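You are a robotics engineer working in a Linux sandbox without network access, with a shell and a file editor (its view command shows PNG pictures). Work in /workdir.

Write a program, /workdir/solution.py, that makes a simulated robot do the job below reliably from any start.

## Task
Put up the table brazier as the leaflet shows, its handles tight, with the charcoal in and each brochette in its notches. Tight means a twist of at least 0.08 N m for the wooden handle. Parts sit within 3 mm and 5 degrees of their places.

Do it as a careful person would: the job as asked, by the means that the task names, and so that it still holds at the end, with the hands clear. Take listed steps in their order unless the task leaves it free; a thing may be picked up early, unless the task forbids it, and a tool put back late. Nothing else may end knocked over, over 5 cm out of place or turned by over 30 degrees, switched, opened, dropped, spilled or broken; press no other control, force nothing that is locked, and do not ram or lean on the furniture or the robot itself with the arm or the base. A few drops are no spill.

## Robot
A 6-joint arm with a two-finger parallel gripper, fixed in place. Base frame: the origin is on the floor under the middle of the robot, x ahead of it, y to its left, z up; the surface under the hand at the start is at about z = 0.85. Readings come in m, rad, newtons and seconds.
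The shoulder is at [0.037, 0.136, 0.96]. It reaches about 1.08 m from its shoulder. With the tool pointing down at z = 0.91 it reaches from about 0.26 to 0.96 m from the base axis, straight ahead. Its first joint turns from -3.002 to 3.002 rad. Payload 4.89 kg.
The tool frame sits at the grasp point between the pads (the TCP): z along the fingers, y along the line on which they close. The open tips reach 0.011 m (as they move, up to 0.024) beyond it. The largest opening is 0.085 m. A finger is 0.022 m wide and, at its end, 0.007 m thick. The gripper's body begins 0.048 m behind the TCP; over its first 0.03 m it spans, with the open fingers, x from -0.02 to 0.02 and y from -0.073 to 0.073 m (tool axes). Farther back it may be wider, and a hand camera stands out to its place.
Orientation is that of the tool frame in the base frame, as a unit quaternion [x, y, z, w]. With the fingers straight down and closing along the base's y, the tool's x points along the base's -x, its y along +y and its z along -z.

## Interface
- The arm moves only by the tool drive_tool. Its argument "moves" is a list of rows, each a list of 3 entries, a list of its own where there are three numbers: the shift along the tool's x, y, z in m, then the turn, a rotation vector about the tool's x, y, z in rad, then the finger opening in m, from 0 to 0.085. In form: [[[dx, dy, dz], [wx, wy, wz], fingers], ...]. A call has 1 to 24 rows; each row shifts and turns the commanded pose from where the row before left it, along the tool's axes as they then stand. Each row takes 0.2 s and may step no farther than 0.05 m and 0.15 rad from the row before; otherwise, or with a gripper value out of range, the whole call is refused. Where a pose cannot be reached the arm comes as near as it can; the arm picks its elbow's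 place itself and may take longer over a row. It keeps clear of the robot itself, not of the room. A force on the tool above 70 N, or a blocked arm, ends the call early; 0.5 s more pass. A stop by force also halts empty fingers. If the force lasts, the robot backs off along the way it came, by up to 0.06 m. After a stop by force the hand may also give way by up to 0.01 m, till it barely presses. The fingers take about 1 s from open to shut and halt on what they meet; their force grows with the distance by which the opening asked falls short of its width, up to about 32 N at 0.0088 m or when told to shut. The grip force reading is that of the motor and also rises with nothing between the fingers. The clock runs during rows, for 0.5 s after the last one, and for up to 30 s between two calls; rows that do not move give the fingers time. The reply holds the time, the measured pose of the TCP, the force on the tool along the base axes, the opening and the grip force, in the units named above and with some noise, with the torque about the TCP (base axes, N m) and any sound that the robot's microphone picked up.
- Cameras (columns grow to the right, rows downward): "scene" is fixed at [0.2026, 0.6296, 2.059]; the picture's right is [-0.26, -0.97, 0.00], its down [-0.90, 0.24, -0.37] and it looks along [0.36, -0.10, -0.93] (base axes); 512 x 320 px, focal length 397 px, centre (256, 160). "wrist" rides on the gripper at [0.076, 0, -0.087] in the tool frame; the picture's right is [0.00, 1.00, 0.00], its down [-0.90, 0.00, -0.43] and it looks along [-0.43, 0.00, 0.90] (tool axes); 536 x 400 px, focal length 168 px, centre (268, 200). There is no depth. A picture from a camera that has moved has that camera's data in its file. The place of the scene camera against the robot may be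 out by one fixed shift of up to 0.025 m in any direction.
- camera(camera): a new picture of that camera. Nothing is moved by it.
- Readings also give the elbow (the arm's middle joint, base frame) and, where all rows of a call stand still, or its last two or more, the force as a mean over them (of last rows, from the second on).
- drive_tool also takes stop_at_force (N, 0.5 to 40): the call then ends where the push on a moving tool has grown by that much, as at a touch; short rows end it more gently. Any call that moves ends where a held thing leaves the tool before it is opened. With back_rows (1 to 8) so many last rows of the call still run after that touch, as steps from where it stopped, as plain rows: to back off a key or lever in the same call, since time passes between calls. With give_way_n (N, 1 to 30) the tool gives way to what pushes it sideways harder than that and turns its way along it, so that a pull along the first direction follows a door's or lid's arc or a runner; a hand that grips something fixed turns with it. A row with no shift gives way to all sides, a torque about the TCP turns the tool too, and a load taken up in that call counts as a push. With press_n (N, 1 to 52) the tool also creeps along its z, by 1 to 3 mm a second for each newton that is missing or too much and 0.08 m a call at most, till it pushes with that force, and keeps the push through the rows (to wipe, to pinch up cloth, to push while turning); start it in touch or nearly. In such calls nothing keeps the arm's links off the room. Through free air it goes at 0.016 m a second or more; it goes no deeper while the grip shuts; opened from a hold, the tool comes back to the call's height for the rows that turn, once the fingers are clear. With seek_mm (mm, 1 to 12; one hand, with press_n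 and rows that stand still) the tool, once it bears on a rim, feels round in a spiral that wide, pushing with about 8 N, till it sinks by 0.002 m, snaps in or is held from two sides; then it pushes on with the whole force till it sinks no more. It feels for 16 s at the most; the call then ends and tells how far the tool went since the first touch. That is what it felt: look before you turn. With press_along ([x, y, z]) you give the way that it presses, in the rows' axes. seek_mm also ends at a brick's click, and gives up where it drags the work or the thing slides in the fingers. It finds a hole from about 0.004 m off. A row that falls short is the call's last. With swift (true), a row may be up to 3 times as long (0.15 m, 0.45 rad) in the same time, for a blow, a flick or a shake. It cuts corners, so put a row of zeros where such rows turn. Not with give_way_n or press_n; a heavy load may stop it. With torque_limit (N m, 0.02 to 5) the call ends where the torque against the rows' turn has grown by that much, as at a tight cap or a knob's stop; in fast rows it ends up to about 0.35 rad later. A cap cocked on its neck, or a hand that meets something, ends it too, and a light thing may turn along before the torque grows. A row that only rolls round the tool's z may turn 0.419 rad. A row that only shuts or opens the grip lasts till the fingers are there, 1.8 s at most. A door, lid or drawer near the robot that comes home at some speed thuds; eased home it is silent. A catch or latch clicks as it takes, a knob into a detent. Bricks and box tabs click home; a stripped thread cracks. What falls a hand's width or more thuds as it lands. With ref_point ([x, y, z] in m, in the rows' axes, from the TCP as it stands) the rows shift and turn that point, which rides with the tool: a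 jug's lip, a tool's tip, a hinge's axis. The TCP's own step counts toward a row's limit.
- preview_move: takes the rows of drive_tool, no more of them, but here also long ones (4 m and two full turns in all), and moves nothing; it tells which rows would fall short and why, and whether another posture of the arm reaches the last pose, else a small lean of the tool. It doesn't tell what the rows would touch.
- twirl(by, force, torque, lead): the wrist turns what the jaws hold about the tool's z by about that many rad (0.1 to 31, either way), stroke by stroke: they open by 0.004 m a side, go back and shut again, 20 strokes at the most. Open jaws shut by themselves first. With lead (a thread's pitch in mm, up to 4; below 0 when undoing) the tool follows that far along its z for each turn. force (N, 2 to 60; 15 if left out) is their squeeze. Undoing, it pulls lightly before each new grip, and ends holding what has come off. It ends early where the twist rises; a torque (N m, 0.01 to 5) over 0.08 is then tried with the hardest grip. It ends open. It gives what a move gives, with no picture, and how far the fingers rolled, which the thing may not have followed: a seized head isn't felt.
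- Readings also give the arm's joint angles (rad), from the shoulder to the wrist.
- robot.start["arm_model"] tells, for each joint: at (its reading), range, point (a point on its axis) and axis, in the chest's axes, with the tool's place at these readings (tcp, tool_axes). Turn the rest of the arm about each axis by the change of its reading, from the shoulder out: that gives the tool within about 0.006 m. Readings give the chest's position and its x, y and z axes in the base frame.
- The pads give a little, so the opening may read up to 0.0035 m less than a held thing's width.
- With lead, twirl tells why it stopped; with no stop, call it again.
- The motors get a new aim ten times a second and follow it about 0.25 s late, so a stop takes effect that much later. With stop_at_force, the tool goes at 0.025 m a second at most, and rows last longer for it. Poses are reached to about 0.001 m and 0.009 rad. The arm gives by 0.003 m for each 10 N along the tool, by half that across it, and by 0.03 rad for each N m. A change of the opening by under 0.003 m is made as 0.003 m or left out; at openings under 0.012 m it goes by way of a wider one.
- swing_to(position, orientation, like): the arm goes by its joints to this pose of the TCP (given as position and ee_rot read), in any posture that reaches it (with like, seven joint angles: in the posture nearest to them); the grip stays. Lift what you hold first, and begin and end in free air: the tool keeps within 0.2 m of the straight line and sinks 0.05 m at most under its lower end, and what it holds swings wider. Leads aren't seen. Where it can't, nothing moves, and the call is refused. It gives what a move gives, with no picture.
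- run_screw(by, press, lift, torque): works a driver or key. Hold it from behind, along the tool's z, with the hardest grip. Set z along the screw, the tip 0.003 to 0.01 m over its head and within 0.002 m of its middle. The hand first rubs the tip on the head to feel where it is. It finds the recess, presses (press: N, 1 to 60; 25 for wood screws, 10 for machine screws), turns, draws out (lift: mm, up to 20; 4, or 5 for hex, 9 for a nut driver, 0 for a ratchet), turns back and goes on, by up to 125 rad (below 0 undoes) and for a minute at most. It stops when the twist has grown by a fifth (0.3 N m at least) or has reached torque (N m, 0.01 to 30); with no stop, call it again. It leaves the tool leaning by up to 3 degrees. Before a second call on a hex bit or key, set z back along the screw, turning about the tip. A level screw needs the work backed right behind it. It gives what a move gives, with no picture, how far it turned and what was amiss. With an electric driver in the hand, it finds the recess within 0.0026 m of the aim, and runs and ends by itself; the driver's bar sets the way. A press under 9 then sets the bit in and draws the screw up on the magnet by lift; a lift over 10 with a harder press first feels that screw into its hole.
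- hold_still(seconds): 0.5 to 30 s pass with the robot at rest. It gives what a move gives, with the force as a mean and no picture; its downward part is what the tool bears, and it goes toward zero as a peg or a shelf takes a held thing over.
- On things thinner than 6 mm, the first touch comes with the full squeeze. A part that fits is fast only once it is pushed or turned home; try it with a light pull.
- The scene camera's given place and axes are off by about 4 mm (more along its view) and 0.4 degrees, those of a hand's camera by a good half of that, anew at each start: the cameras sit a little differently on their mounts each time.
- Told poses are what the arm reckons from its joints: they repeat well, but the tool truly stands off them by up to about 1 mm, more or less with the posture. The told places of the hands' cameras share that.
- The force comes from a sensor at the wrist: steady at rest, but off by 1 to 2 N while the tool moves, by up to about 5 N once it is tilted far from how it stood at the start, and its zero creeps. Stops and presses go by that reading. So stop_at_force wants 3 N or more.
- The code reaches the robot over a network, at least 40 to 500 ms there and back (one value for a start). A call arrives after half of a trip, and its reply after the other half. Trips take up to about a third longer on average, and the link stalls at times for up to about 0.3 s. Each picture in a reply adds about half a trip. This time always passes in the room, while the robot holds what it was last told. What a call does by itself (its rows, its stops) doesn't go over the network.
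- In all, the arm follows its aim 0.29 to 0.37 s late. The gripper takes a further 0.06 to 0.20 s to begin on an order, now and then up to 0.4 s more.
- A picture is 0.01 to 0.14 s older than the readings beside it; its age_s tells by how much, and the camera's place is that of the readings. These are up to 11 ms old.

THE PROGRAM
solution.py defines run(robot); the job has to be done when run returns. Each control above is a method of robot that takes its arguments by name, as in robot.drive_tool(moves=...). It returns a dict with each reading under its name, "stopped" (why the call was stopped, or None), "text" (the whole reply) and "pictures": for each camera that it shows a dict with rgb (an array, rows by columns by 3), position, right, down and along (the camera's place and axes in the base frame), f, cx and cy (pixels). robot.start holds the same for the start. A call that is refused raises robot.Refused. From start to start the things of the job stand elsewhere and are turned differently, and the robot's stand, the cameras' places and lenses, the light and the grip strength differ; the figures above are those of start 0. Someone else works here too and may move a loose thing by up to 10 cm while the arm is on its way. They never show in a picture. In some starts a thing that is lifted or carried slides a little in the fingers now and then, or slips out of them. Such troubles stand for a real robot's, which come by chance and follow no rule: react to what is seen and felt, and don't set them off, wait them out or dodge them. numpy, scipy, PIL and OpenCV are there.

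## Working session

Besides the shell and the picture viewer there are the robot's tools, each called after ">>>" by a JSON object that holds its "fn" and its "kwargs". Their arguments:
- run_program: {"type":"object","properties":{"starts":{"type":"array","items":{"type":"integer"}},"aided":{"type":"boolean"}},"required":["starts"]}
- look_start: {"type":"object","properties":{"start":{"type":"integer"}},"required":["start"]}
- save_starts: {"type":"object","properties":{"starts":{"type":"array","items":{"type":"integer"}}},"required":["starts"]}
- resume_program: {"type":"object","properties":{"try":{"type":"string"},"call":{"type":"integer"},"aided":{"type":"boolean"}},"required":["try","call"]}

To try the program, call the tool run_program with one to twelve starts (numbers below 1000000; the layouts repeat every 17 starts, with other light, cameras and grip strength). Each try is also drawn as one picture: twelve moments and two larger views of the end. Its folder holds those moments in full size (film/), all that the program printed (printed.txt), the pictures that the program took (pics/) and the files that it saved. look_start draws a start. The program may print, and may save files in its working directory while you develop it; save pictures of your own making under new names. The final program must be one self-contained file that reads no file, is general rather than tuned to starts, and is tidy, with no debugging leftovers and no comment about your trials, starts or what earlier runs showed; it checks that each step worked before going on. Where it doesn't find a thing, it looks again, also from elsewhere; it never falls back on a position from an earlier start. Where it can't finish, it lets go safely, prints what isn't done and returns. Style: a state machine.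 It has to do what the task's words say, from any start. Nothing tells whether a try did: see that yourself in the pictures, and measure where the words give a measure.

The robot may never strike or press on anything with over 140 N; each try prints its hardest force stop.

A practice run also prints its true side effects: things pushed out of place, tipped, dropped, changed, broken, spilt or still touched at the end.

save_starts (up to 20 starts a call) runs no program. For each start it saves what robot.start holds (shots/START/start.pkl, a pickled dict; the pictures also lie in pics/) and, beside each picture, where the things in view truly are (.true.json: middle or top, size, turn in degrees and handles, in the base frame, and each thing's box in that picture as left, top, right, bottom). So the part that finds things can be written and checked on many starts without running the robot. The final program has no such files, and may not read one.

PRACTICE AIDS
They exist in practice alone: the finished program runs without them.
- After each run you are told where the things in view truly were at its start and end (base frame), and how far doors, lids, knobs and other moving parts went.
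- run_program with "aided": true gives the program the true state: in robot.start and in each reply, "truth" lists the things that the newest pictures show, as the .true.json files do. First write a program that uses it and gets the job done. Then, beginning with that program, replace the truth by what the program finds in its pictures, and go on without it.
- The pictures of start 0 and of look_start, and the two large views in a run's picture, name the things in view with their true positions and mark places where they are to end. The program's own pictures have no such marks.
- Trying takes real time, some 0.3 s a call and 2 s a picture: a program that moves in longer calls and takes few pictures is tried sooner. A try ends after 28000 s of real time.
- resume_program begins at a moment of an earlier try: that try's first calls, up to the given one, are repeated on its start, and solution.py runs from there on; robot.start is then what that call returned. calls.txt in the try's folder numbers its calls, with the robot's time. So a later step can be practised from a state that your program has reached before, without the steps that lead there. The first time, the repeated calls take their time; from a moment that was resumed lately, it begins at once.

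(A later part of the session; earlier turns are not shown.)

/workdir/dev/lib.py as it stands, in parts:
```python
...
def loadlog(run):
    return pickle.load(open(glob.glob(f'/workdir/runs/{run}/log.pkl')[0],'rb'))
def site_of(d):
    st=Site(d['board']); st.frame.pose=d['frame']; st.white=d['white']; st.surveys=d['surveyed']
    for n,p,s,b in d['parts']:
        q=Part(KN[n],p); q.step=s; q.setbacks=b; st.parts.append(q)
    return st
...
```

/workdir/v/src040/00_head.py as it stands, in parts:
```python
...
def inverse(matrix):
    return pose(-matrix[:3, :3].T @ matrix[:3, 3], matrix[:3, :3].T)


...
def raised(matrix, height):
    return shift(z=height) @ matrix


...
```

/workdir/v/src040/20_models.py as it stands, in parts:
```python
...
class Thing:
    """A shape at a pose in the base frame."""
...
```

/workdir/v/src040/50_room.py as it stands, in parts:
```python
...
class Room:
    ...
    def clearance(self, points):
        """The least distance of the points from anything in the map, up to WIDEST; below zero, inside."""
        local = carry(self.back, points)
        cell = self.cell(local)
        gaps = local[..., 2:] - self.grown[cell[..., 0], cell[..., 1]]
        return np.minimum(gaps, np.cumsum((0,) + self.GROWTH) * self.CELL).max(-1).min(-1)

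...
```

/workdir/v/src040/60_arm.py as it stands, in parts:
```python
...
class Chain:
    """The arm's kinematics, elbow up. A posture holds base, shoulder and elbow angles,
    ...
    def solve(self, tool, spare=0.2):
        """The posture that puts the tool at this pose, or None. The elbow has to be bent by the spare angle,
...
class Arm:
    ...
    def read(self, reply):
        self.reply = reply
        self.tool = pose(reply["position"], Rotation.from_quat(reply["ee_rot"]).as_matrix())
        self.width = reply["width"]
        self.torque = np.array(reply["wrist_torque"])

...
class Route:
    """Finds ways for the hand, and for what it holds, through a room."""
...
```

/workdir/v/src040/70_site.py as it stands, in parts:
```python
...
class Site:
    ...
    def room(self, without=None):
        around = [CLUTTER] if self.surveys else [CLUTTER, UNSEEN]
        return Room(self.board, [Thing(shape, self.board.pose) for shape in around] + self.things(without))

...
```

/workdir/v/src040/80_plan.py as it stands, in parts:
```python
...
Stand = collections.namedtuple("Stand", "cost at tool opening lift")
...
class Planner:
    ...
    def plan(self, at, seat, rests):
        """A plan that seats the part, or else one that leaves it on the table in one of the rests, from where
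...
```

```bash
cd /workdir && python3 dev/t53.py 040_start1010 747 749 754 758 764 769 776 778; sed -n '/def held/,/^    def [a-z]*(/p' src/70_site.py
```

```text
745 EXAMINE [ -20.  -213.1   10.2] x [   2.     0.1 -100. ] up [ 82.7 -56.2   1.6] [(array([ -17.6, -215.6,    8.8]), 49)]
749 EXAMINE [ -20.  -213.1   10.2] x [   2.     0.1 -100. ] up [ 82.7 -56.2   1.6] [(array([ -17.6, -215.6,    8.8]), 49)]
754 PICK [ -19.5 -213.3    9.4] x [  3.6   4.9 -99.8] up [ 82.5 -56.4   0.2] [(array([ -17.6, -215.6,    8.8]), 49)]
758 CARRY [ -19.4 -212.8   38.5] x [  3.5   4.8 -99.8] up [ 82.7 -56.2   0.2] [(array([ -18.6, -213.6,   20.8]), 51)]
764 CARRY [-22.9  17.7 141.2] x [ -0.3 -25.7 -96.6] up [100.    0.2  -0.4] []
769 SET [-233.  -120.2   22. ] x [  -0.4   -0.  -100. ] up [100.    0.   -0.4] []
776 EXAMINE [-232.7 -120.    -1.7] x [  0.   20.8 -97.8] up [100.  -0.   0.] []
778 EXAMINE [-232.7 -120.    -1.7] x [  0.   20.8 -97.8] up [100.  -0.   0.] []
    def held(self, part, taken, width, view):
        """The part's pose against the tool as a view shows it, given that at the grip. It droops where its weight
        hangs beside the pads. It may have sunk or swung between them, which a plate seen on edge does not show."""
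        tool, others = view.gripper.pose, self.things(part)
        pads = shift(z=fingertip(width) - 7 * MM) @ turn(EY, math.atan2(-tool[2, 0], -tool[2, 2]))
        grasp = inverse(taken) @ pads
        lever = carry(taken, part.shape.middle)[1]
        guesses = [(0.2, 0, 0, 0.2, 0.1)]
        if np.ptp(carry(taken, part.shape.corners)[:, 1]) > 5 * MM:
            guesses += [(0.08, sunk, 0, 2.5, 0.3) for sunk in (4, 8)]
            guesses += [(-0.002 * abs(swing), sunk, swing, 2, 3) for sunk in (0, 4) for swing in (-22, -14, -6, 6, 14, 22)]
        best = 0.0, taken
        droops = lever * np.array(DROOPS if abs(lever) > 0.01 else DROOPS[:1])
        for droop, (trust, sunk, swing, loose_z, loose_swing) in itertools.product(droops, guesses):
            start = tool @ pads @ nudge((0, 0, sunk * MM, droop, swing * DEG, 0)) @ inverse(grasp)
            firmness = belief((0.2, 0.6, loose_z), (0.05 + 0.5 * abs(droop) / DEG, loose_swing, 0.02), grasp)
            at = fit(part.shape, start, [view], others, firmness, (4, 2.5, 1.5))
            best = max(best, (support(part.shape, at, [view], others) + trust, inverse(tool) @ at), key=lambda item: item[0])
        return best[1]

    def follow(self, thing, views):
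```

View /workdir/v/o.png

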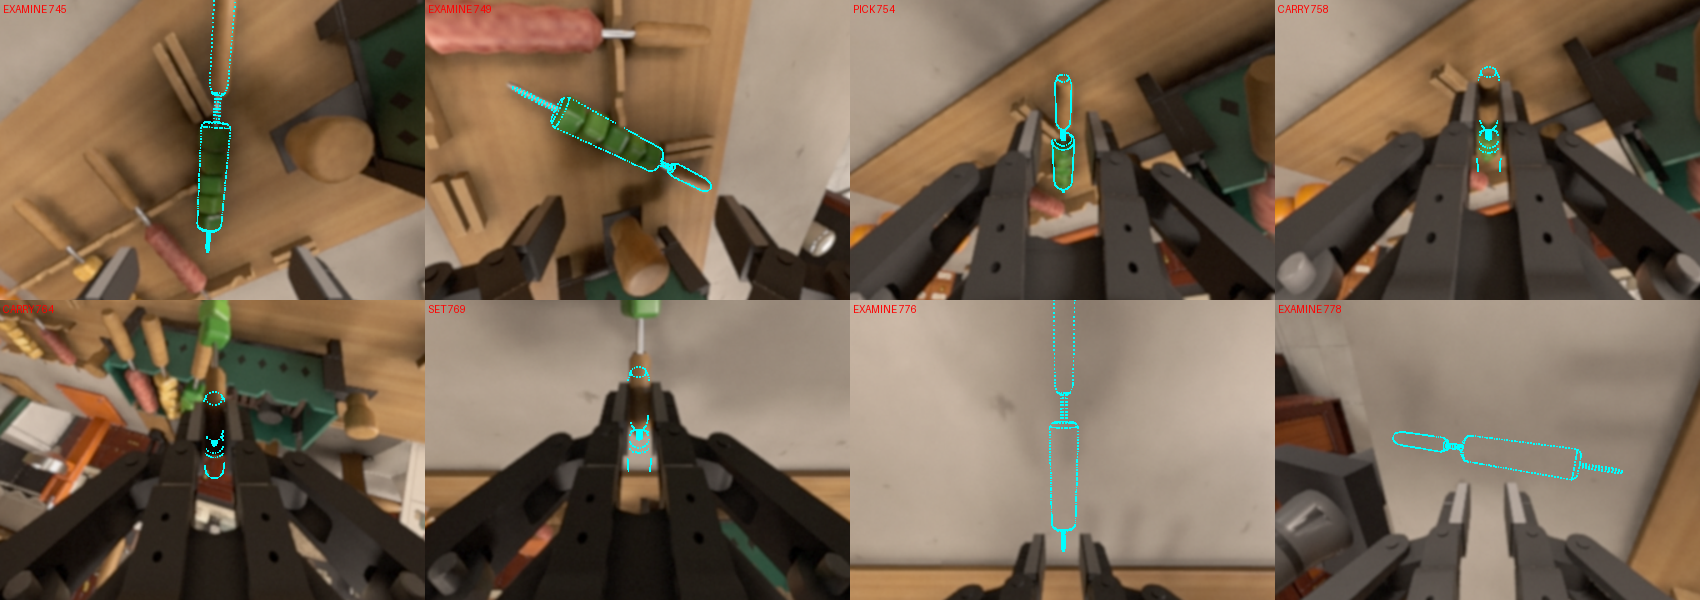

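```bash
cd /workdir && cat > dev/t90.py <<'E'
exec(open('/workdir/dev/lib.py').read())
np.set_printoptions(precision=2)
L=loadlog('040_start1010'); ch=Chain(L[0]['start'])
for e in L:
    if 750<=e['call']<=776 and e['snap']:
        d=e['snap']; B=inverse(d['board']); a=d['aim']
        print(e['kind'],e['state'],e['call'],(B@a)[:3,3]*1e3,'z',(B@a)[:3,2],'x',(B@a)[:3,0],ch.solve(a,0.01))
e=[e for e in L if e['call']==757 and e['kind']=='state'][0]; d=e['snap']; st=site_of(d); p=st.parts[d['part']]
e2=[e for e in L if e['call']==762 and e['kind']=='state'][0]; hold=e2['snap']['hold']
place=Stand(*d['plan'][3]); goal=raised(place.at,place.lift+.01)@inverse(hold)
print('goal',(B@goal)[:3,3]*1e3,(B@goal)[:3,2],ch.solve(goal,.01))
r=Route(ch,st.room(p),.0125,Thing(p.shape,hold)); legs=r.plan(d['aim'],goal)
for leg in legs:
    print('leg',len(leg))
    for t in leg[::max(1,len(leg)//8)]+leg[-1:]: print('  ',(B@t)[:3,3]*1e3,(B@t)[:3,2],ch.solve(t,.0), r.clearance(ch.solve(t,.0))*1e3)
print(d['board'])
E
python3 dev/t90.py; cat src/80_plan.py
```

```text
look PICK 754 [ -93.57 -166.81   66.14] z [ 0.25 -0.1  -0.96] x [-0.79  0.56 -0.26] [ 0.18  0.23  1.98 -0.23 -0.14 -0.77]
state CARRY 757 [ -84.59 -170.32   60.79] z [ 0.25 -0.1  -0.96] x [-0.79  0.56 -0.26] [ 0.17  0.26  1.97 -0.23 -0.14 -0.76]
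look CARRY 758 [ -84.59 -170.32   60.79] z [ 0.25 -0.1  -0.96] x [-0.79  0.56 -0.26] [ 0.17  0.26  1.97 -0.23 -0.14 -0.76]
state RECOVER 762 [-103.7    23.13  147.69] z [ 0.49 -0.24 -0.84] x [-0.87 -0.13 -0.47] [ 0.6   0.35  1.69 -0.31 -0.49 -0.45]
state CARRY 763 [-104.6    22.74  159.99] z [ 0.48 -0.22 -0.85] x [-0.88 -0.12 -0.46] [ 0.6   0.33  1.67 -0.3  -0.47 -0.45]
look CARRY 764 [-104.6    22.74  159.99] z [ 0.48 -0.22 -0.85] x [-0.88 -0.12 -0.46] [ 0.6   0.33  1.67 -0.3  -0.47 -0.45]
state SET 768 [-310.54 -119.65   45.06] z [ 0.26  0.   -0.97] x [-0.97  0.   -0.26] [ 0.37 -0.14  2.44 -0.24 -0.09 -0.36]
look SET 769 [-310.54 -119.65   45.06] z [ 0.26  0.   -0.97] x [-0.97  0.   -0.26] [ 0.37 -0.14  2.44 -0.24 -0.09 -0.36]
state RELEASE 772 [-310.53 -119.79   19.22] z [ 0.26  0.   -0.97] x [-0.97 -0.   -0.26] [ 0.37 -0.07  2.48 -0.24 -0.09 -0.36]
state EXAMINE 774 [-319.75 -119.79   54.02] z [ 0.26  0.   -0.97] x [-0.97 -0.   -0.26] [ 0.38 -0.18  2.44 -0.24 -0.1  -0.37]
look EXAMINE 776 [-183.19 -120.69   74.55] z [ 0. -0. -1.] x [-1.  0. -0.] [ 0.23  0.13  1.98  0.   -0.   -0.23]
goal [-104.42   22.24  139.79] [ 0.48 -0.23 -0.85] [ 0.6   0.35  1.7  -0.31 -0.47 -0.46]
leg 5
   [ -84.59 -170.32   65.79] [ 0.25 -0.1  -0.96] [ 0.17  0.25  1.96 -0.23 -0.14 -0.76] -5.3558646060326565
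   [ -84.59 -170.32   70.79] [ 0.25 -0.1  -0.96] [ 0.17  0.24  1.95 -0.23 -0.14 -0.76] -0.3558646987578129
   [ -84.59 -170.32   75.79] [ 0.25 -0.1  -0.96] [ 0.17  0.23  1.95 -0.23 -0.14 -0.76] 3.0
   [ -84.59 -170.32   80.79] [ 0.25 -0.1  -0.96] [ 0.17  0.23  1.94 -0.23 -0.14 -0.76] 3.0
   [ -84.59 -170.32   85.79] [ 0.25 -0.1  -0.96] [ 0.17  0.22  1.93 -0.23 -0.14 -0.76] 6.0
   [ -84.59 -170.32   85.79] [ 0.25 -0.1  -0.96] [ 0.17  0.22  1.93 -0.23 -0.14 -0.76] 6.0
leg 55
   [ -88.11 -169.4    86.74] [ 0.25 -0.1  -0.96] [ 0.17  0.21  1.94 -0.23 -0.14 -0.76] 3.0606916902214953
   [-109.28 -164.41   91.98] [ 0.26 -0.11 -0.96] [ 0.2   0.17  1.99 -0.24 -0.16 -0.74] 3.0
   [-130.54 -160.32   96.47] [ 0.27 -0.12 -0.96] [ 0.22  0.12  2.03 -0.24 -0.18 -0.72] 8.07107480744984
   [-151.83 -157.13  100.2 ] [ 0.28 -0.13 -0.95] [ 0.24  0.08  2.07 -0.25 -0.2  -0.71] 15.481407826921757
   [-173.08 -154.84  103.17] [ 0.29 -0.14 -0.95] [ 0.27  0.03  2.12 -0.25 -0.22 -0.69] 20.91375782021565
   [-194.22 -153.42  105.38] [ 0.3  -0.15 -0.94] [ 0.29 -0.01  2.16 -0.25 -0.23 -0.67] 21.0
   [-215.2  -152.86  106.82] [ 0.31 -0.16 -0.94] [ 0.31 -0.06  2.2  -0.26 -0.25 -0.66] 21.0
   [-235.94 -153.13  107.49] [ 0.32 -0.17 -0.93] [ 0.34 -0.1   2.24 -0.26 -0.27 -0.64] 21.0
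   [-256.4  -154.22  107.41] [ 0.34 -0.18 -0.93] [ 0.36 -0.15  2.29 -0.27 -0.29 -0.62] 21.0
   [-276.5  -156.09  106.56] [ 0.35 -0.19 -0.92] [ 0.38 -0.19  2.33 -0.27 -0.31 -0.61] 21.0
   [-276.5  -156.09  106.56] [ 0.35 -0.19 -0.92] [ 0.38 -0.19  2.33 -0.27 -0.31 -0.61] 21.0
leg 71
   [-273.61 -154.18  108.34] [ 0.35 -0.19 -0.92] [ 0.39 -0.18  2.32 -0.27 -0.31 -0.6 ] 21.0
   [-250.82 -138.16  121.97] [ 0.36 -0.19 -0.91] [ 0.41 -0.13  2.24 -0.27 -0.33 -0.59] 21.0
   [-228.68 -120.92  134.51] [ 0.38 -0.2  -0.9 ] [ 0.44 -0.07  2.16 -0.28 -0.35 -0.57] 21.0
   [-207.3  -102.51  145.92] [ 0.39 -0.21 -0.9 ] [ 0.46 -0.02  2.08 -0.28 -0.37 -0.55] 14.65197107460936
   [-186.8   -83.01  156.22] [ 0.41 -0.21 -0.89] [ 0.48  0.04  2.   -0.29 -0.38 -0.54] 16.24305243198887
   [-167.28  -62.48  165.4 ] [ 0.42 -0.22 -0.88] [ 0.51  0.09  1.93 -0.29 -0.4  -0.52] 21.0
   [-148.83  -40.99  173.44] [ 0.44 -0.22 -0.87] [ 0.53  0.15  1.85 -0.29 -0.42 -0.5 ] 21.0
   [-131.56  -18.65  180.36] [ 0.45 -0.22 -0.86] [ 0.56  0.2   1.77 -0.3  -0.44 -0.49] 21.0
   [-115.55    4.47  186.17] [ 0.47 -0.23 -0.86] [ 0.58  0.26  1.69 -0.3  -0.46 -0.47] 21.0
   [-104.42   22.25  189.79] [ 0.48 -0.23 -0.85] [ 0.6   0.3   1.63 -0.31 -0.47 -0.46] 21.0
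leg 9
   [-104.42   22.25  184.24] [ 0.48 -0.23 -0.85] [ 0.6   0.31  1.64 -0.31 -0.47 -0.46] 21.0
   [-104.42   22.25  178.68] [ 0.48 -0.23 -0.85] [ 0.6   0.31  1.65 -0.31 -0.47 -0.46] 21.0
   [-104.42   22.24  173.13] [ 0.48 -0.23 -0.85] [ 0.6   0.32  1.65 -0.31 -0.47 -0.46] 21.0
   [-104.42   22.24  167.57] [ 0.48 -0.23 -0.85] [ 0.6   0.32  1.66 -0.31 -0.47 -0.46] 21.0
   [-104.42   22.24  162.02] [ 0.48 -0.23 -0.85] [ 0.6   0.33  1.67 -0.31 -0.47 -0.46] 21.0
   [-104.42   22.24  156.46] [ 0.48 -0.23 -0.85] [ 0.6   0.33  1.68 -0.31 -0.47 -0.46] 21.0
   [-104.42   22.24  150.91] [ 0.48 -0.23 -0.85] [ 0.6   0.34  1.69 -0.31 -0.47 -0.46] 21.0
   [-104.42   22.24  145.35] [ 0.48 -0.23 -0.85] [ 0.6   0.34  1.69 -0.31 -0.47 -0.46] 16.11156123079549
   [-104.42   22.24  139.79] [ 0.48 -0.23 -0.85] [ 0.6   0.35  1.7  -0.31 -0.47 -0.46] 12.0
   [-104.42   22.24  139.79] [ 0.48 -0.23 -0.85] [ 0.6   0.35  1.7  -0.31 -0.47 -0.46] 12.0
[[ 1.   -0.    0.    0.69]
 [ 0.    1.   -0.    0.37]
 [-0.    0.    1.    0.86]
 [ 0.    0.    0.    1.  ]]


# ---------------------------------------------------------------- choosing grasps

APPROACH = 0.036
STEEPEST = 1.1
DOUBTFUL = 20  # the cost of a grip that is not likely to hold
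Stand = collections.namedtuple("Stand", "cost at tool opening lift")
Plan = collections.namedtuple("Plan", "cost grasp pick place final")
NO_STAND = Stand(np.inf, None, None, None, None)
NO_PLAN = Plan(np.inf, None, NO_STAND, NO_STAND, False)


def backed_off(tool, distance=APPROACH):
    return tool @ shift(z=-distance)


def alike(first, second):
    """Whether two poses of the tool put the fingers in about the same places."""
    steps = [between(first @ spin, second) for spin in spins(2)]
    return any(norm(step[:3]) < 12 * MM and norm(step[3:]) < 12 * DEG for step in steps)


def tightness(clearance):
    """The cost of working at this clearance."""
    millimetres = np.asarray(clearance) / MM
    return np.where(millimetres >= 0, np.interp(millimetres, (0, 1.5, 4, 8), (8, 4, 1.2, 0)), np.inf)


class Access:
    """How the open hand can come to the grasps on a part that lies at one pose, and rise from there."""

    TAKING = ((14 * MM, 0), (8 * MM, 0.5), (5 * MM, 1.8))
    SETTING = ((8 * MM, 0),)

    def __init__(self, chain, room, kind, at, taking, shunned):
        self.chain, self.room, self.kind, self.shunned = chain, room, kind, shunned
        self.slacks = self.TAKING if taking else self.SETTING
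        self.stands = {}
        self.poses = at @ np.array(kind.twins)
        self.tools = self.poses[:, None] @ np.array([grasp.reach if taking else grasp.tool for grasp in kind.grasps])
        heights = np.arange(14, 75, 3) * MM
        free = room.clearance(carry(at, kind.shape.skin) + heights[:, None, None] * EZ) >= (2.5 if taking else 8) * MM
        self.lift = heights[free.argmax() if free.any() else -1]
        slants = np.arccos(np.clip(-self.tools[..., 2, 2], -1, 1))
        self.leanings = np.where(slants < STEEPEST, slants + 3 * np.abs(self.tools[..., 2, 1]), np.inf)
        self.bounds = np.full_like(self.leanings, np.inf)
        widths = np.array([grasp.width for grasp in kind.grasps])
        for width, (slack, cost) in itertools.product(set(widths), self.slacks):
            index = np.isfinite(self.leanings) & (widths == width)
            costs = self.leanings[index] + cost + self.crowding(self.tools[index], width + slack, "corners")
            self.bounds[index] = np.minimum(self.bounds[index], costs)

    def crowding(self, tools, opening, detail):
        """The cost of having the hand at these poses; its tips may come closer to things than the rest of it."""
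        points = getattr(hand(opening), detail)
        tips = points[:, 2] > fingertip(opening) - 5.5 * MM
        points = points @ np.swapaxes(tools[..., :3, :3], -1, -2) + tools[..., None, :3, 3]
        lowest = self.room.clearance(points[..., tips, :])
        clearance = np.minimum(lowest + 2.5 * MM, self.room.clearance(points[..., ~tips, :]))
        return np.where(lowest > 0.6 * MM, tightness(clearance), np.inf)

    def rate(self, twin, index):
        """The best stand for one grasp with the part one way round; its cost is infinite if there is none."""
        tool, grasp = self.tools[twin, index], self.kind.grasps[index]
        postures = [self.chain.solve(at, 0.14) for at in (tool, backed_off(tool), raised(tool, self.lift + 10 * MM))]
        if any(posture is None for posture in postures) or np.ptp(postures, axis=0)[5] > 1:
            return NO_STAND
        cost = self.leanings[twin, index] + 0.3 * abs(postures[0][5]) + 4 * max(0.45 - min(p[2] for p in postures), 0)
        cost += 1.5 * sum(alike(tool, other) for other in self.shunned)
        if self.slacks is self.TAKING and -self.room.above(carry(tool, hand(grasp.width).skin)).min(initial=0) > grasp.spare:
            cost += DOUBTFUL
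        way = np.array([backed_off(tool, share * APPROACH) for share in (0, 0.3, 0.65, 1)])
        body = tightness(self.room.clearance(self.chain.body(postures[0])) - 2 * MM)
        options = [Stand(cost + extra + max(body, *self.crowding(way, grasp.width + slack, "skin")),
                         self.poses[twin], tool, max(grasp.width + slack, 13 * MM), self.lift)
                   for slack, extra in (self.slacks if grasp.tip is None else self.slacks[:1])]
        return min(options, key=lambda option: option.cost)

    def stand(self, index):
        """The best stand for one grasp, whichever way round the part may be."""
        if index not in self.stands:
            best = NO_STAND
            for twin in np.argsort(self.bounds[:, index]):
                if self.bounds[twin, index] >= best.cost:
                    break
                best = min(best, self.rate(twin, index), key=lambda option: option.cost)
            self.stands[index] = best
        return self.stands[index]


class Planner:
    """Chooses how to take a part and how to set it down, in a room that holds everything else."""

    def __init__(self, chain, room, kind, failed=()):
        self.chain = chain
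        self.room = room
        self.kind = kind
        self.costs = np.array([grasp.cost + 0.5 * sum(grasp is plan.grasp for plan in failed) for grasp in kind.grasps])
        self.shunned = [plan.pick.tool for plan in failed]
        self.known = {}

    def access(self, at, taking):
        key = at.tobytes(), taking
            self.known[key] = Access(self.chain, self.room, self.kind, at, taking, self.shunned)

    def direct(self, at, target, final):
        """The cheapest plan that brings the part from its pose to the target in one go."""
        picks, places = self.access(at, True), self.access(target, False)
        costs = self.costs.copy()
        if final and self.kind is KNOB:
            costs[[angle_between(grasp.tool[:3, 2], -EZ) > 10 * DEG for grasp in self.kind.grasps]] = np.inf
        if abs(at[2, 1]) < math.cos(6 * DEG):
            costs[[grasp.tip is not None for grasp in self.kind.grasps]] = np.inf
        bounds = costs + picks.bounds.min(0) + places.bounds.min(0)
        best = NO_PLAN
        for index in np.argsort(bounds):
            if bounds[index] >= best.cost:
                break
            if picks.stand(index).cost < np.inf:
                pick, place = picks.stand(index), places.stand(index)
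                plan = Plan(costs[index] + pick.cost + place.cost, self.kind.grasps[index], pick, place, final)
                best = min(best, plan, key=lambda option: option.cost)
        return best

    def resting_places(self, rest, start, goal):
        """A few of a rest's places that are free, the least out of the way first."""
        places, taken = self.room.origin @ np.array(rest), np.zeros((0, 3))
        for place in places[np.argsort(norm(places[:, :3, 3] - start) + norm(places[:, :3, 3] - goal))]:
            if len(taken) < 8 and (norm(taken - place[:3, 3]) > 0.07).all():
                under = carry(place, self.kind.shape.skin)
                under[:, 2] = under[:, 2].min() + 6.1 * MM
                if self.room.clearance(under + 0.012 * AROUND).min() > 5.9 * MM:
                    taken = np.vstack([taken, place[:3, 3]])
                    yield place

    def plan(self, at, seat, rests):
        """A plan that seats the part, or else one that leaves it on the table in one of the rests, from where
        it can be brought on by way of the rests before that one. Its cost is infinite if there is no way."""
        best = self.direct(at, seat, True)
        for count, rest in enumerate(rests):
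            for place in self.resting_places(rest, at[:3, 3], seat[:3, 3]):
                if best.cost < 7 + count:
                    return best
                first = self.direct(at, place, False)
                if first.cost + 1.5 < best.cost:
                    cost = max(first.cost, self.plan(place, seat, rests[:count]).cost) + 1.5
                    best = min(best, first._replace(cost=cost), key=lambda option: option.cost)
        return best

    def spill(self, at):
        """A plan that only brings the part out into the open and lays it down there."""
        places = (place for spill in self.kind.spills
                  for place in itertools.islice(self.resting_places(spill, at[:3, 3], at[:3, 3]), 3))
        return min((self.direct(at, place, False) for place in places), key=lambda plan: plan.cost, default=NO_PLAN)

    def parking(self, plan):
        """The plan changed so that it leaves the part on the table, turned as it was to be set down."""
        index = next(k for k, grasp in enumerate(self.kind.grasps) if grasp is plan.grasp)
        rest = on_table(self.kind.shape, pose(axes=(self.room.back @ plan.place.at)[:3, :3]))
        places = self.resting_places(rest, plan.pick.at[:3, 3], plan.place.at[:3, 3])
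        place = min((self.access(at, False).stand(index) for at in places), key=lambda stand: stand.cost, default=NO_STAND)
        return plan._replace(cost=place.cost, place=place, final=False)

    def drags(self, at, slides, limit):
        """Ways to drag the part to where it can be taken at a cost under the limit, best first, each with
        a pose of the tool that puts the shut fingers on top of it."""
        shape, rated = self.kind.shape, []
        for spin in spins(36):
            for way in itertools.takewhile(slides, np.outer((0.022, 0.045, 0.08, 0.14), spin[:3, 0])):
                cover = self.room.cover(carry(at, shape.skin) + 0.9 * way)
                moved = self.room.settle(shape, pose(0.9 * way) @ at)
                cost = 25 + 10 * cover if cover else min(self.direct(moved, raised(moved, 0.05), False).cost, 25)
                if cost < limit:
                    rated.append((cost + 12 * norm(way) + 18 * way[0], way))
        points, middle = carry(at, shape.skin), carry(at, shape.middle)
        top = points[~Thing(shape, at).hides(middle + EZ, points + 0.5 * MM * EZ, 0)]
        top = top[np.argsort(norm((top - middle)[:, :2]))][:48:3]
        tools = [pose(point) @ lean @ spin @ DOWNWARD @ shift(z=-fingertip(0))
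                 for lean, point, spin in itertools.product(leans((15, 30), 6), top, spins(8))]
        for _, way in sorted(rated, key=lambda item: item[0]):
            for tool in tools:
                stops = [pose(share * way + 5 * MM * EZ) @ tool for share in (0, 0.3, 0.65, 1)] + [raised(tool, APPROACH)]
                if all(self.room.clearance(carry(stop, hand(0).skin)) > 2.5 * MM and self.chain.solve(stop) is not None
                       for stop in stops):
                    yield tool, way
                    break
```

```bash
cd /workdir && cat src/40_kinds.py | sed -n 1,231p; sed -n 86,96p src/30_vision.py
```

```text
# ---------------------------------------------------------------- kinds of parts

# Colours as ranges of log(red / green), log(blue / green) and log(green), each less that of the table.
ANY = (-9, 9)
STEEL = ((-0.15, 0.08), (-0.07, 0.22), ANY)
SOOT = ((-0.08, 0.08), (-0.07, 0.14), (-9, -0.5))
RUST = ((0.13, 0.34), (-0.3, 0.02), (-9, -0.45))
ENAMEL = ((-9, -0.06), (-0.45, 0.05), ANY)
WOOD = ((0.17, 0.4), (-0.62, -0.22), ANY)
MINCE = ((0.35, 9), (-0.2, 0.05), ANY)
POULTRY = ((0.0, 0.37), (-9, -0.43), (-0.55, 9))
PEPPER = ((-9, -0.22), (-9, -0.33), ANY)

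LYING = turn(EY, 90 * DEG)
TOP_TO_ROBOT = turn(EY, -90 * DEG)
ALONGSIDE = turn(EZ, 90 * DEG)
FLAT = turn(EX, 90 * DEG)
UPENDED = shift(z=60 * MM) @ DOWNWARD  # of a plate

# The tool's pose against the part when it holds it, and when it has come up to it. These differ
# only where the part is pinched askew and tips up as it is lifted; tip is then that turn.
# Spare is the height by which the fingertips may stay short and still get a firm bite.
Grasp = collections.namedtuple("Grasp", "tool reach width cost tip spare", defaults=(None, np.inf))


@dataclasses.dataclass(eq=False)
class Kind:
    """What is known about one kind of part."""

    name: str
    count: int
    shape: Shape
    paint: list                 # points in it, each lot with the colour that shows there
    attitudes: list             # ways in which it may be found lying or standing
    awry: list                  # and ways in which it may lean on other things
    twins: list                 # turns that leave it looking the same
    grasps: list
    homes: tuple = ()           # its holders on the board
    rivals: tuple = ()          # small moves that a fit to its edges may fail to make
    rests: tuple = ()           # lists of places to set it down for a new grip, the handiest list first
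    spills: tuple = ()          # more such lists, of places where it is only left to fall flat
    round: bool = False
    credit: float = 1.0         # how much a match of its edges means; long straight ones match by chance
    squeeze: float = WIDE_OPEN  # by how much less than its width the fingers are asked to open
    snag: float = 11 * MM       # stopped this far above its seat, it has caught on something
    leeway: float = 2.4 * MM    # how far off its seat it may be left


def attitudes(rest, period=0, step=1):
    return [turn(EZ, yaw * DEG) @ rest for yaw in np.arange(0, max(period, step), step)]


def tilted(rest, step, pitches, rolls=(0,)):
    return [at for pitch, roll in itertools.product(pitches, rolls)
            for at in attitudes(turn(EY, pitch * DEG) @ turn(EX, roll * DEG) @ rest, 360, step)]


def pinches(bite, width, leans, cost=0.0, spare=np.inf):
    """Grasps whose lowest fingertip corner stands at the bite's origin. The fingers come down the bite's
    z and close along its y; they lean about that line, with the camera on either side."""
    tip = fingertip(width)
    for lean in leans:
        for side, half_turn in itertools.product((1, -1) if lean else (1,), spins(2)):
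            angle = side * lean * DEG
            corner = carry(turn(EY, angle), (-side * PAD_HALF_WIDTH, 0, 0))
            tool = shift(-corner[0] * 0.7 * min(lean / 30, 1), 0, -corner[2]) @ turn(EY, angle) @ shift(z=-tip)
            yield Grasp(bite @ tool @ half_turn, bite @ tool @ half_turn, width, cost + lean / 30, spare=spare)


def spot(x, y, z, yaw=0):
    """A pose from millimetres and degrees."""
    return shift(x * MM, y * MM, z * MM) @ turn(EZ, yaw * DEG)


def from_above(x, y, z):
    return spot(x, y, z) @ DOWNWARD


def from_side(z, depth):
    """A bite square to the axis of a round part, reaching past that axis by the depth."""
    return shift(z=z * MM) @ inverse(LYING) @ from_above(0, 0, -depth)


def on_table(shape, attitude, gap=0.0):
    """Places on the table in front of the board."""
    height = gap - BOARD_THICKNESS - carry(attitude, shape.corners)[:, 2].min()
    return [shift(x * MM, y * MM, height) @ attitude for x in range(-290, -160, 40) for y in range(-440, 441, 40)]


def pan_grasps():
    for x in (0, -20, 20, -40, 40):
        yield from pinches(from_above(x, 41, 5.5), 3 * MM, (0, 10, 20, 30, 40), abs(x) / 40)
    for y in (0, -20, 20):
        yield from pinches(from_above(103.5, y, 5.5) @ turn(EZ, 90 * DEG), 3 * MM, (0, 15, 30, 40), 3 + abs(y) / 40)


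def grate_grasps():
    yield from pinches(from_above(0, 0, 10.5), 4 * MM, (0, 10, 20, 30, 40))


def briquette_grasps():
    yield from pinches(from_above(0, 0, -3.5), 28 * MM, (0, 10, 20, 32, 45, 58))
    yield from pinches(from_above(0, 0, 2.5), 28 * MM, (0, 15), 2.5)
    yield from pinches(from_above(0, 0, -7), 28 * MM, (35, 45, 55), 2)
    for z, (depth, cost) in itertools.product((0, 5), ((6, 1), (3, 2.5))):
        yield from pinches(from_side(z, depth), 28 * MM, (0, 8, 15, 22, 30), cost + z / 4)
    for depth, cost in ((6, 2), (0, 2.5), (-4, 3.5)):
        yield from pinches(from_side(0, depth) @ ALONGSIDE, 21 * MM, (0, 15, 30, 45), cost)
    for yaw, width in ((10, 30.5), (22, 32.5), (35, 33), (50, 32.5), (62, 30.5)):
        for side in (1, -1):
            yield from pinches(from_side(0, 8) @ turn(EZ, side * yaw * DEG), width * MM, (0, 11, 22, 34, 46), 5)


def plate_grasps(offsets):
    """By the faces if it stands or leans. A plate that lies about flat is taken by its edges, or, if its
    top edge juts out over that of the board, scooped up with one finger under it."""
    for x in offsets:
        cost, lying = abs(x) / 30, shift(x * MM, 0, 30 * MM) @ inverse(FLAT)
        yield from pinches(from_above(x, 0, 42), 3 * MM, (0, 10, 20, 30, 40), cost)
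        yield from pinches(from_above(x, 0, 50), 3 * MM, (0, 20), cost + 4)
        yield from pinches(UPENDED @ from_above(x, 0, 48), 3 * MM, (0, 20), cost)
        for roll, depth in itertools.product(np.array((0, -5, 5, -10, 10, -16, 16)) * DEG, (2.2, 1.1, 0) * (abs(x) < 40)):
            bite = lying @ turn(EX, roll) @ from_above(0, 0, -depth - 30 * abs(math.sin(roll)))
            width = round(60 * math.cos(roll) + 3 * abs(math.sin(roll))) * MM
            yield from pinches(bite, width, (0,), cost + 12 * abs(roll) + 2 * (2.2 - depth), (depth - 0.8) * MM)
    top, tip = np.array([0, 0, 60 * MM]), turn(EX, -35 * DEG)
    for grasp in pinches(from_above(0, 0, 52.5), 3 * MM, (0,)):
        reach = pose(top - carry(tip, top) + carry(tip, 6.1 * MM * EY) - 1 * MM * EZ) @ tip @ grasp.tool
        yield Grasp(grasp.tool, reach, 3 * MM, 0, tip)


def handle_grasps():
    yield from pinches(from_above(0, 0, -2), 30 * MM, (0, 3, 6, 35, 45, 55))
    yield from pinches(DOWNWARD @ from_above(0, 0, -15), 30 * MM, (35, 45, 55), 2)
    for z, (depth, cost) in itertools.product((6, 12, 18, 0, -4), ((7, 1), (4, 2), (2.2, 4))):
        yield from pinches(from_side(z, depth), 30 * MM, (0, 15, 30), cost + abs(z - 6) / 6)
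    for depth, cost in ((7, 3), (1.5, 3.5)):
        yield from pinches(from_side(-3, depth) @ ALONGSIDE, 46 * MM, (0, 15, 30), cost)


def brochette_grasps():
    for z, cost in ((-75, 0), (-86, 0.3), (-98, 0.8)):
        for depth, extra in ((7.5, 0), (4, 0.7)):
            yield from pinches(from_side(z, depth), 12 * MM, (0, 15, 30), cost + extra)


def brochette_kind(name, shape, colour):
    paint = [(box((0,), (0,), range(-34, 35, 17)), colour), (box((0,), (0,), (-104, -86, -68)), WOOD)]
    rack = tuple(spot(45.5, -252 - 39 * k, 16) @ LYING for k in range(6))
    rivals = [turn(spin[:3, 0], 9 * DEG) for spin in spins(4)] + [shift(z=z * MM) for z in (-12, 12)]
    return Kind(name, 2, shape, paint, attitudes(LYING, 360, 3), tilted(LYING, 4, range(-60, 61, 10)), spins(24),
                list(brochette_grasps()), homes=rack, rivals=tuple(rivals), rests=(on_table(shape, LYING),),
                round=True, squeeze=4 * MM, leeway=1.8 * MM)


def plate_kind(name, shape, holders, offsets):
    end = shape.corners[:, 0].max() / MM
    paint = [(box(np.linspace(8 - end, end - 8, 6), (0,), (10, 36, 48)), ENAMEL)]
    standing_or_flat = attitudes(HOME, 180, 3) + attitudes(FLAT, 360, 4)
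    awry = tilted(HOME, 660 // end, np.arange(-3, 4) * min(900 / end, 14), (15, 35, 55, 72, 90)) + attitudes(LYING, 360, 8)
    rivals = [shift(x * MM) for x in (-38, -19, 19, 38)] + [turn(EX, lean * DEG) for lean in (-3.5, 3.5)] + [UPENDED]
    jutting = [spot(-78, y, 1.5, -90) @ FLAT for y in range(-400, 401, 40)]
    spills = [on_table(shape, ALONGSIDE @ turn(EX, roll * DEG), 3 * MM) for roll in (90, 78, 102, 45, -45, 135, -135)]
    return Kind(name, 2, shape, paint, standing_or_flat, awry, spins(2), list(plate_grasps(offsets)), homes=tuple(holders),
                rivals=tuple(rivals), rests=(jutting,), spills=tuple(spills), credit=0.8, squeeze=6 * MM, snag=16 * MM)


TRAY_AWRY = tilted(HOME, 5, (0, 8, 16), (-20, 0, 20))
ASH_PAN = Kind("ash pan", 1, PAN, [(box((-85, -40, 0, 40, 85), (-25, 25), (3,)), STEEL)],
               attitudes(HOME, 180, 3), TRAY_AWRY, spins(2), list(pan_grasps()),
               rivals=tuple(pose(3 * MM * spin[:3, 0]) for spin in spins(4)), rests=(on_table(PAN, ALONGSIDE),),
               leeway=1.5 * MM)
FIRE_GRATE = Kind("grate", 1, GRATE, [(box((-100, -68, -34, 0, 34, 68, 100), (-39, 0, 39), (4,)), RUST)],
                  attitudes(HOME, 180, 3), TRAY_AWRY, spins(2), list(grate_grasps()),
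                  rests=(on_table(GRATE, ALONGSIDE),), leeway=1.2 * MM)
CHARCOAL = Kind("briquette", 6, BRIQUETTE, [(lathe([(9, -5), (4.5, 0), (9, 5)], sides=9), SOOT)],
                attitudes(HOME) + attitudes(LYING, 180, 15), tilted(HOME, 20, (0, 30, 60, 90)),
                spins(24) + [spin @ DOWNWARD for spin in spins(24)], list(briquette_grasps()),
                rests=(on_table(BRIQUETTE, HOME), on_table(BRIQUETTE, TOP_TO_ROBOT)),
                round=True, squeeze=4.5 * MM, snag=2.2 * MM)
END = plate_kind("end plate", END_PLATE, [spot(-68, y, 0) for y in (-208, 208)], (0, -15, 15))
NOTCHED_SIDE = plate_kind("notched side", SIDE, [spot(100.5, y, 0, 90) for y in (-120, 120)], (0, -34, 34, -68, 68))
KNOB = Kind("handle", 2, HANDLE, [(box((-5, 5), (-5, 5), (-18, 12)), WOOD)],
            [HOME, DOWNWARD] + attitudes(LYING, 360, 12), tilted(LYING, 15, (-90, -55, -25, 0, 25, 55, 90)),
            spins(24), list(handle_grasps()), rests=(on_table(HANDLE, HOME), on_table(HANDLE, TOP_TO_ROBOT)), round=True)
KEFTA = brochette_kind("kefta brochette", SAUSAGE, MINCE)
CHICKEN = brochette_kind("chicken brochette", CUBES, POULTRY)
PEPPERS = brochette_kind("pepper brochette", CUBES, PEPPER)
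PLATES = (END, NOTCHED_SIDE)
BROCHETTES = (KEFTA, PEPPERS, CHICKEN)
KINDS = (NOTCHED_SIDE, END, *BROCHETTES, FIRE_GRATE, ASH_PAN, CHARCOAL, KNOB)

# The leaflet's steps: a kind of part and its seat in the frame's axes.
Step = collections.namedtuple("Step", "kind seat")
STEPS = ([Step(ASH_PAN, spot(0, 0, 0, 90)), Step(FIRE_GRATE, spot(0, 0, 16, 90))]
         + [Step(CHARCOAL, spot(-y, x, 30.5)) for x, y in RINGS]
         + [Step(END, spot(0, y, 0)) for y in (115.5, -115.5)]
         + [Step(NOTCHED_SIDE, spot(x, 0, 0, 90)) for x in (50.5, -50.5)]
         + [Step(KNOB, spot(0, y, 26)) for y in (160, -160)]
         + [Step(kind, spot(0, y, 55.3) @ LYING)
            for kind, y in zip((KEFTA, CHICKEN, PEPPERS, PEPPERS, CHICKEN, KEFTA), NOTCHES)])
FIRST_BROCHETTE = len(STEPS) - len(NOTCHES)


class Part(Thing):
    """A loose part; step is the number of the step that it has been set in place for, if any."""

    def __init__(self, kind, at):
        super().__init__(kind.shape, at)
        self.kind = kind
        self.step = None
        self.setbacks = 0

    @property
    def face(self):
        """The normal of its upper side: slanting for a plate that leans, else taken to be upright."""
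        normal = self.pose[:3, 1] * np.sign(self.pose[2, 1])
        return normal if self.kind in PLATES and normal[2] > 0.45 else EZ

    def tilt(self, place):
        """The angle between the part's axis and that of a place."""
        return min(angle_between((self.pose @ twin)[:3, 2], place[:3, 2]) for twin in self.kind.twins)

    def misfit(self, place):
        """By how far and by what angle the part is off a place, whichever way round it may sit."""
        distance = norm(self.middle - carry(place, self.shape.middle))
        if self.kind.round:
            return distance, self.tilt(place)
        return distance, min(norm(between(self.pose @ twin, place)[3:]) for twin in self.kind.twins)
        return offsets, strengths, lengths, pull, local, relative

    def support(self, at):
        """How much of the traced edges the picture bears out, and how long they are in pixels.
        Less contrast is asked for in dark places."""
        offsets, strengths, lengths = self.compare(at, 2)[:3]
        strengths = np.minimum(strengths * np.interp(self.view.colours(carry(at, self.points)).mean(1), (50, 90), (1.6, 1)), 1)
        weights = lengths * np.where(self.outline, 1, 0.3)
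        return weights @ (strengths * np.exp(-(offsets / 1.1) ** 2)) / weights.sum(), weights.sum()
```

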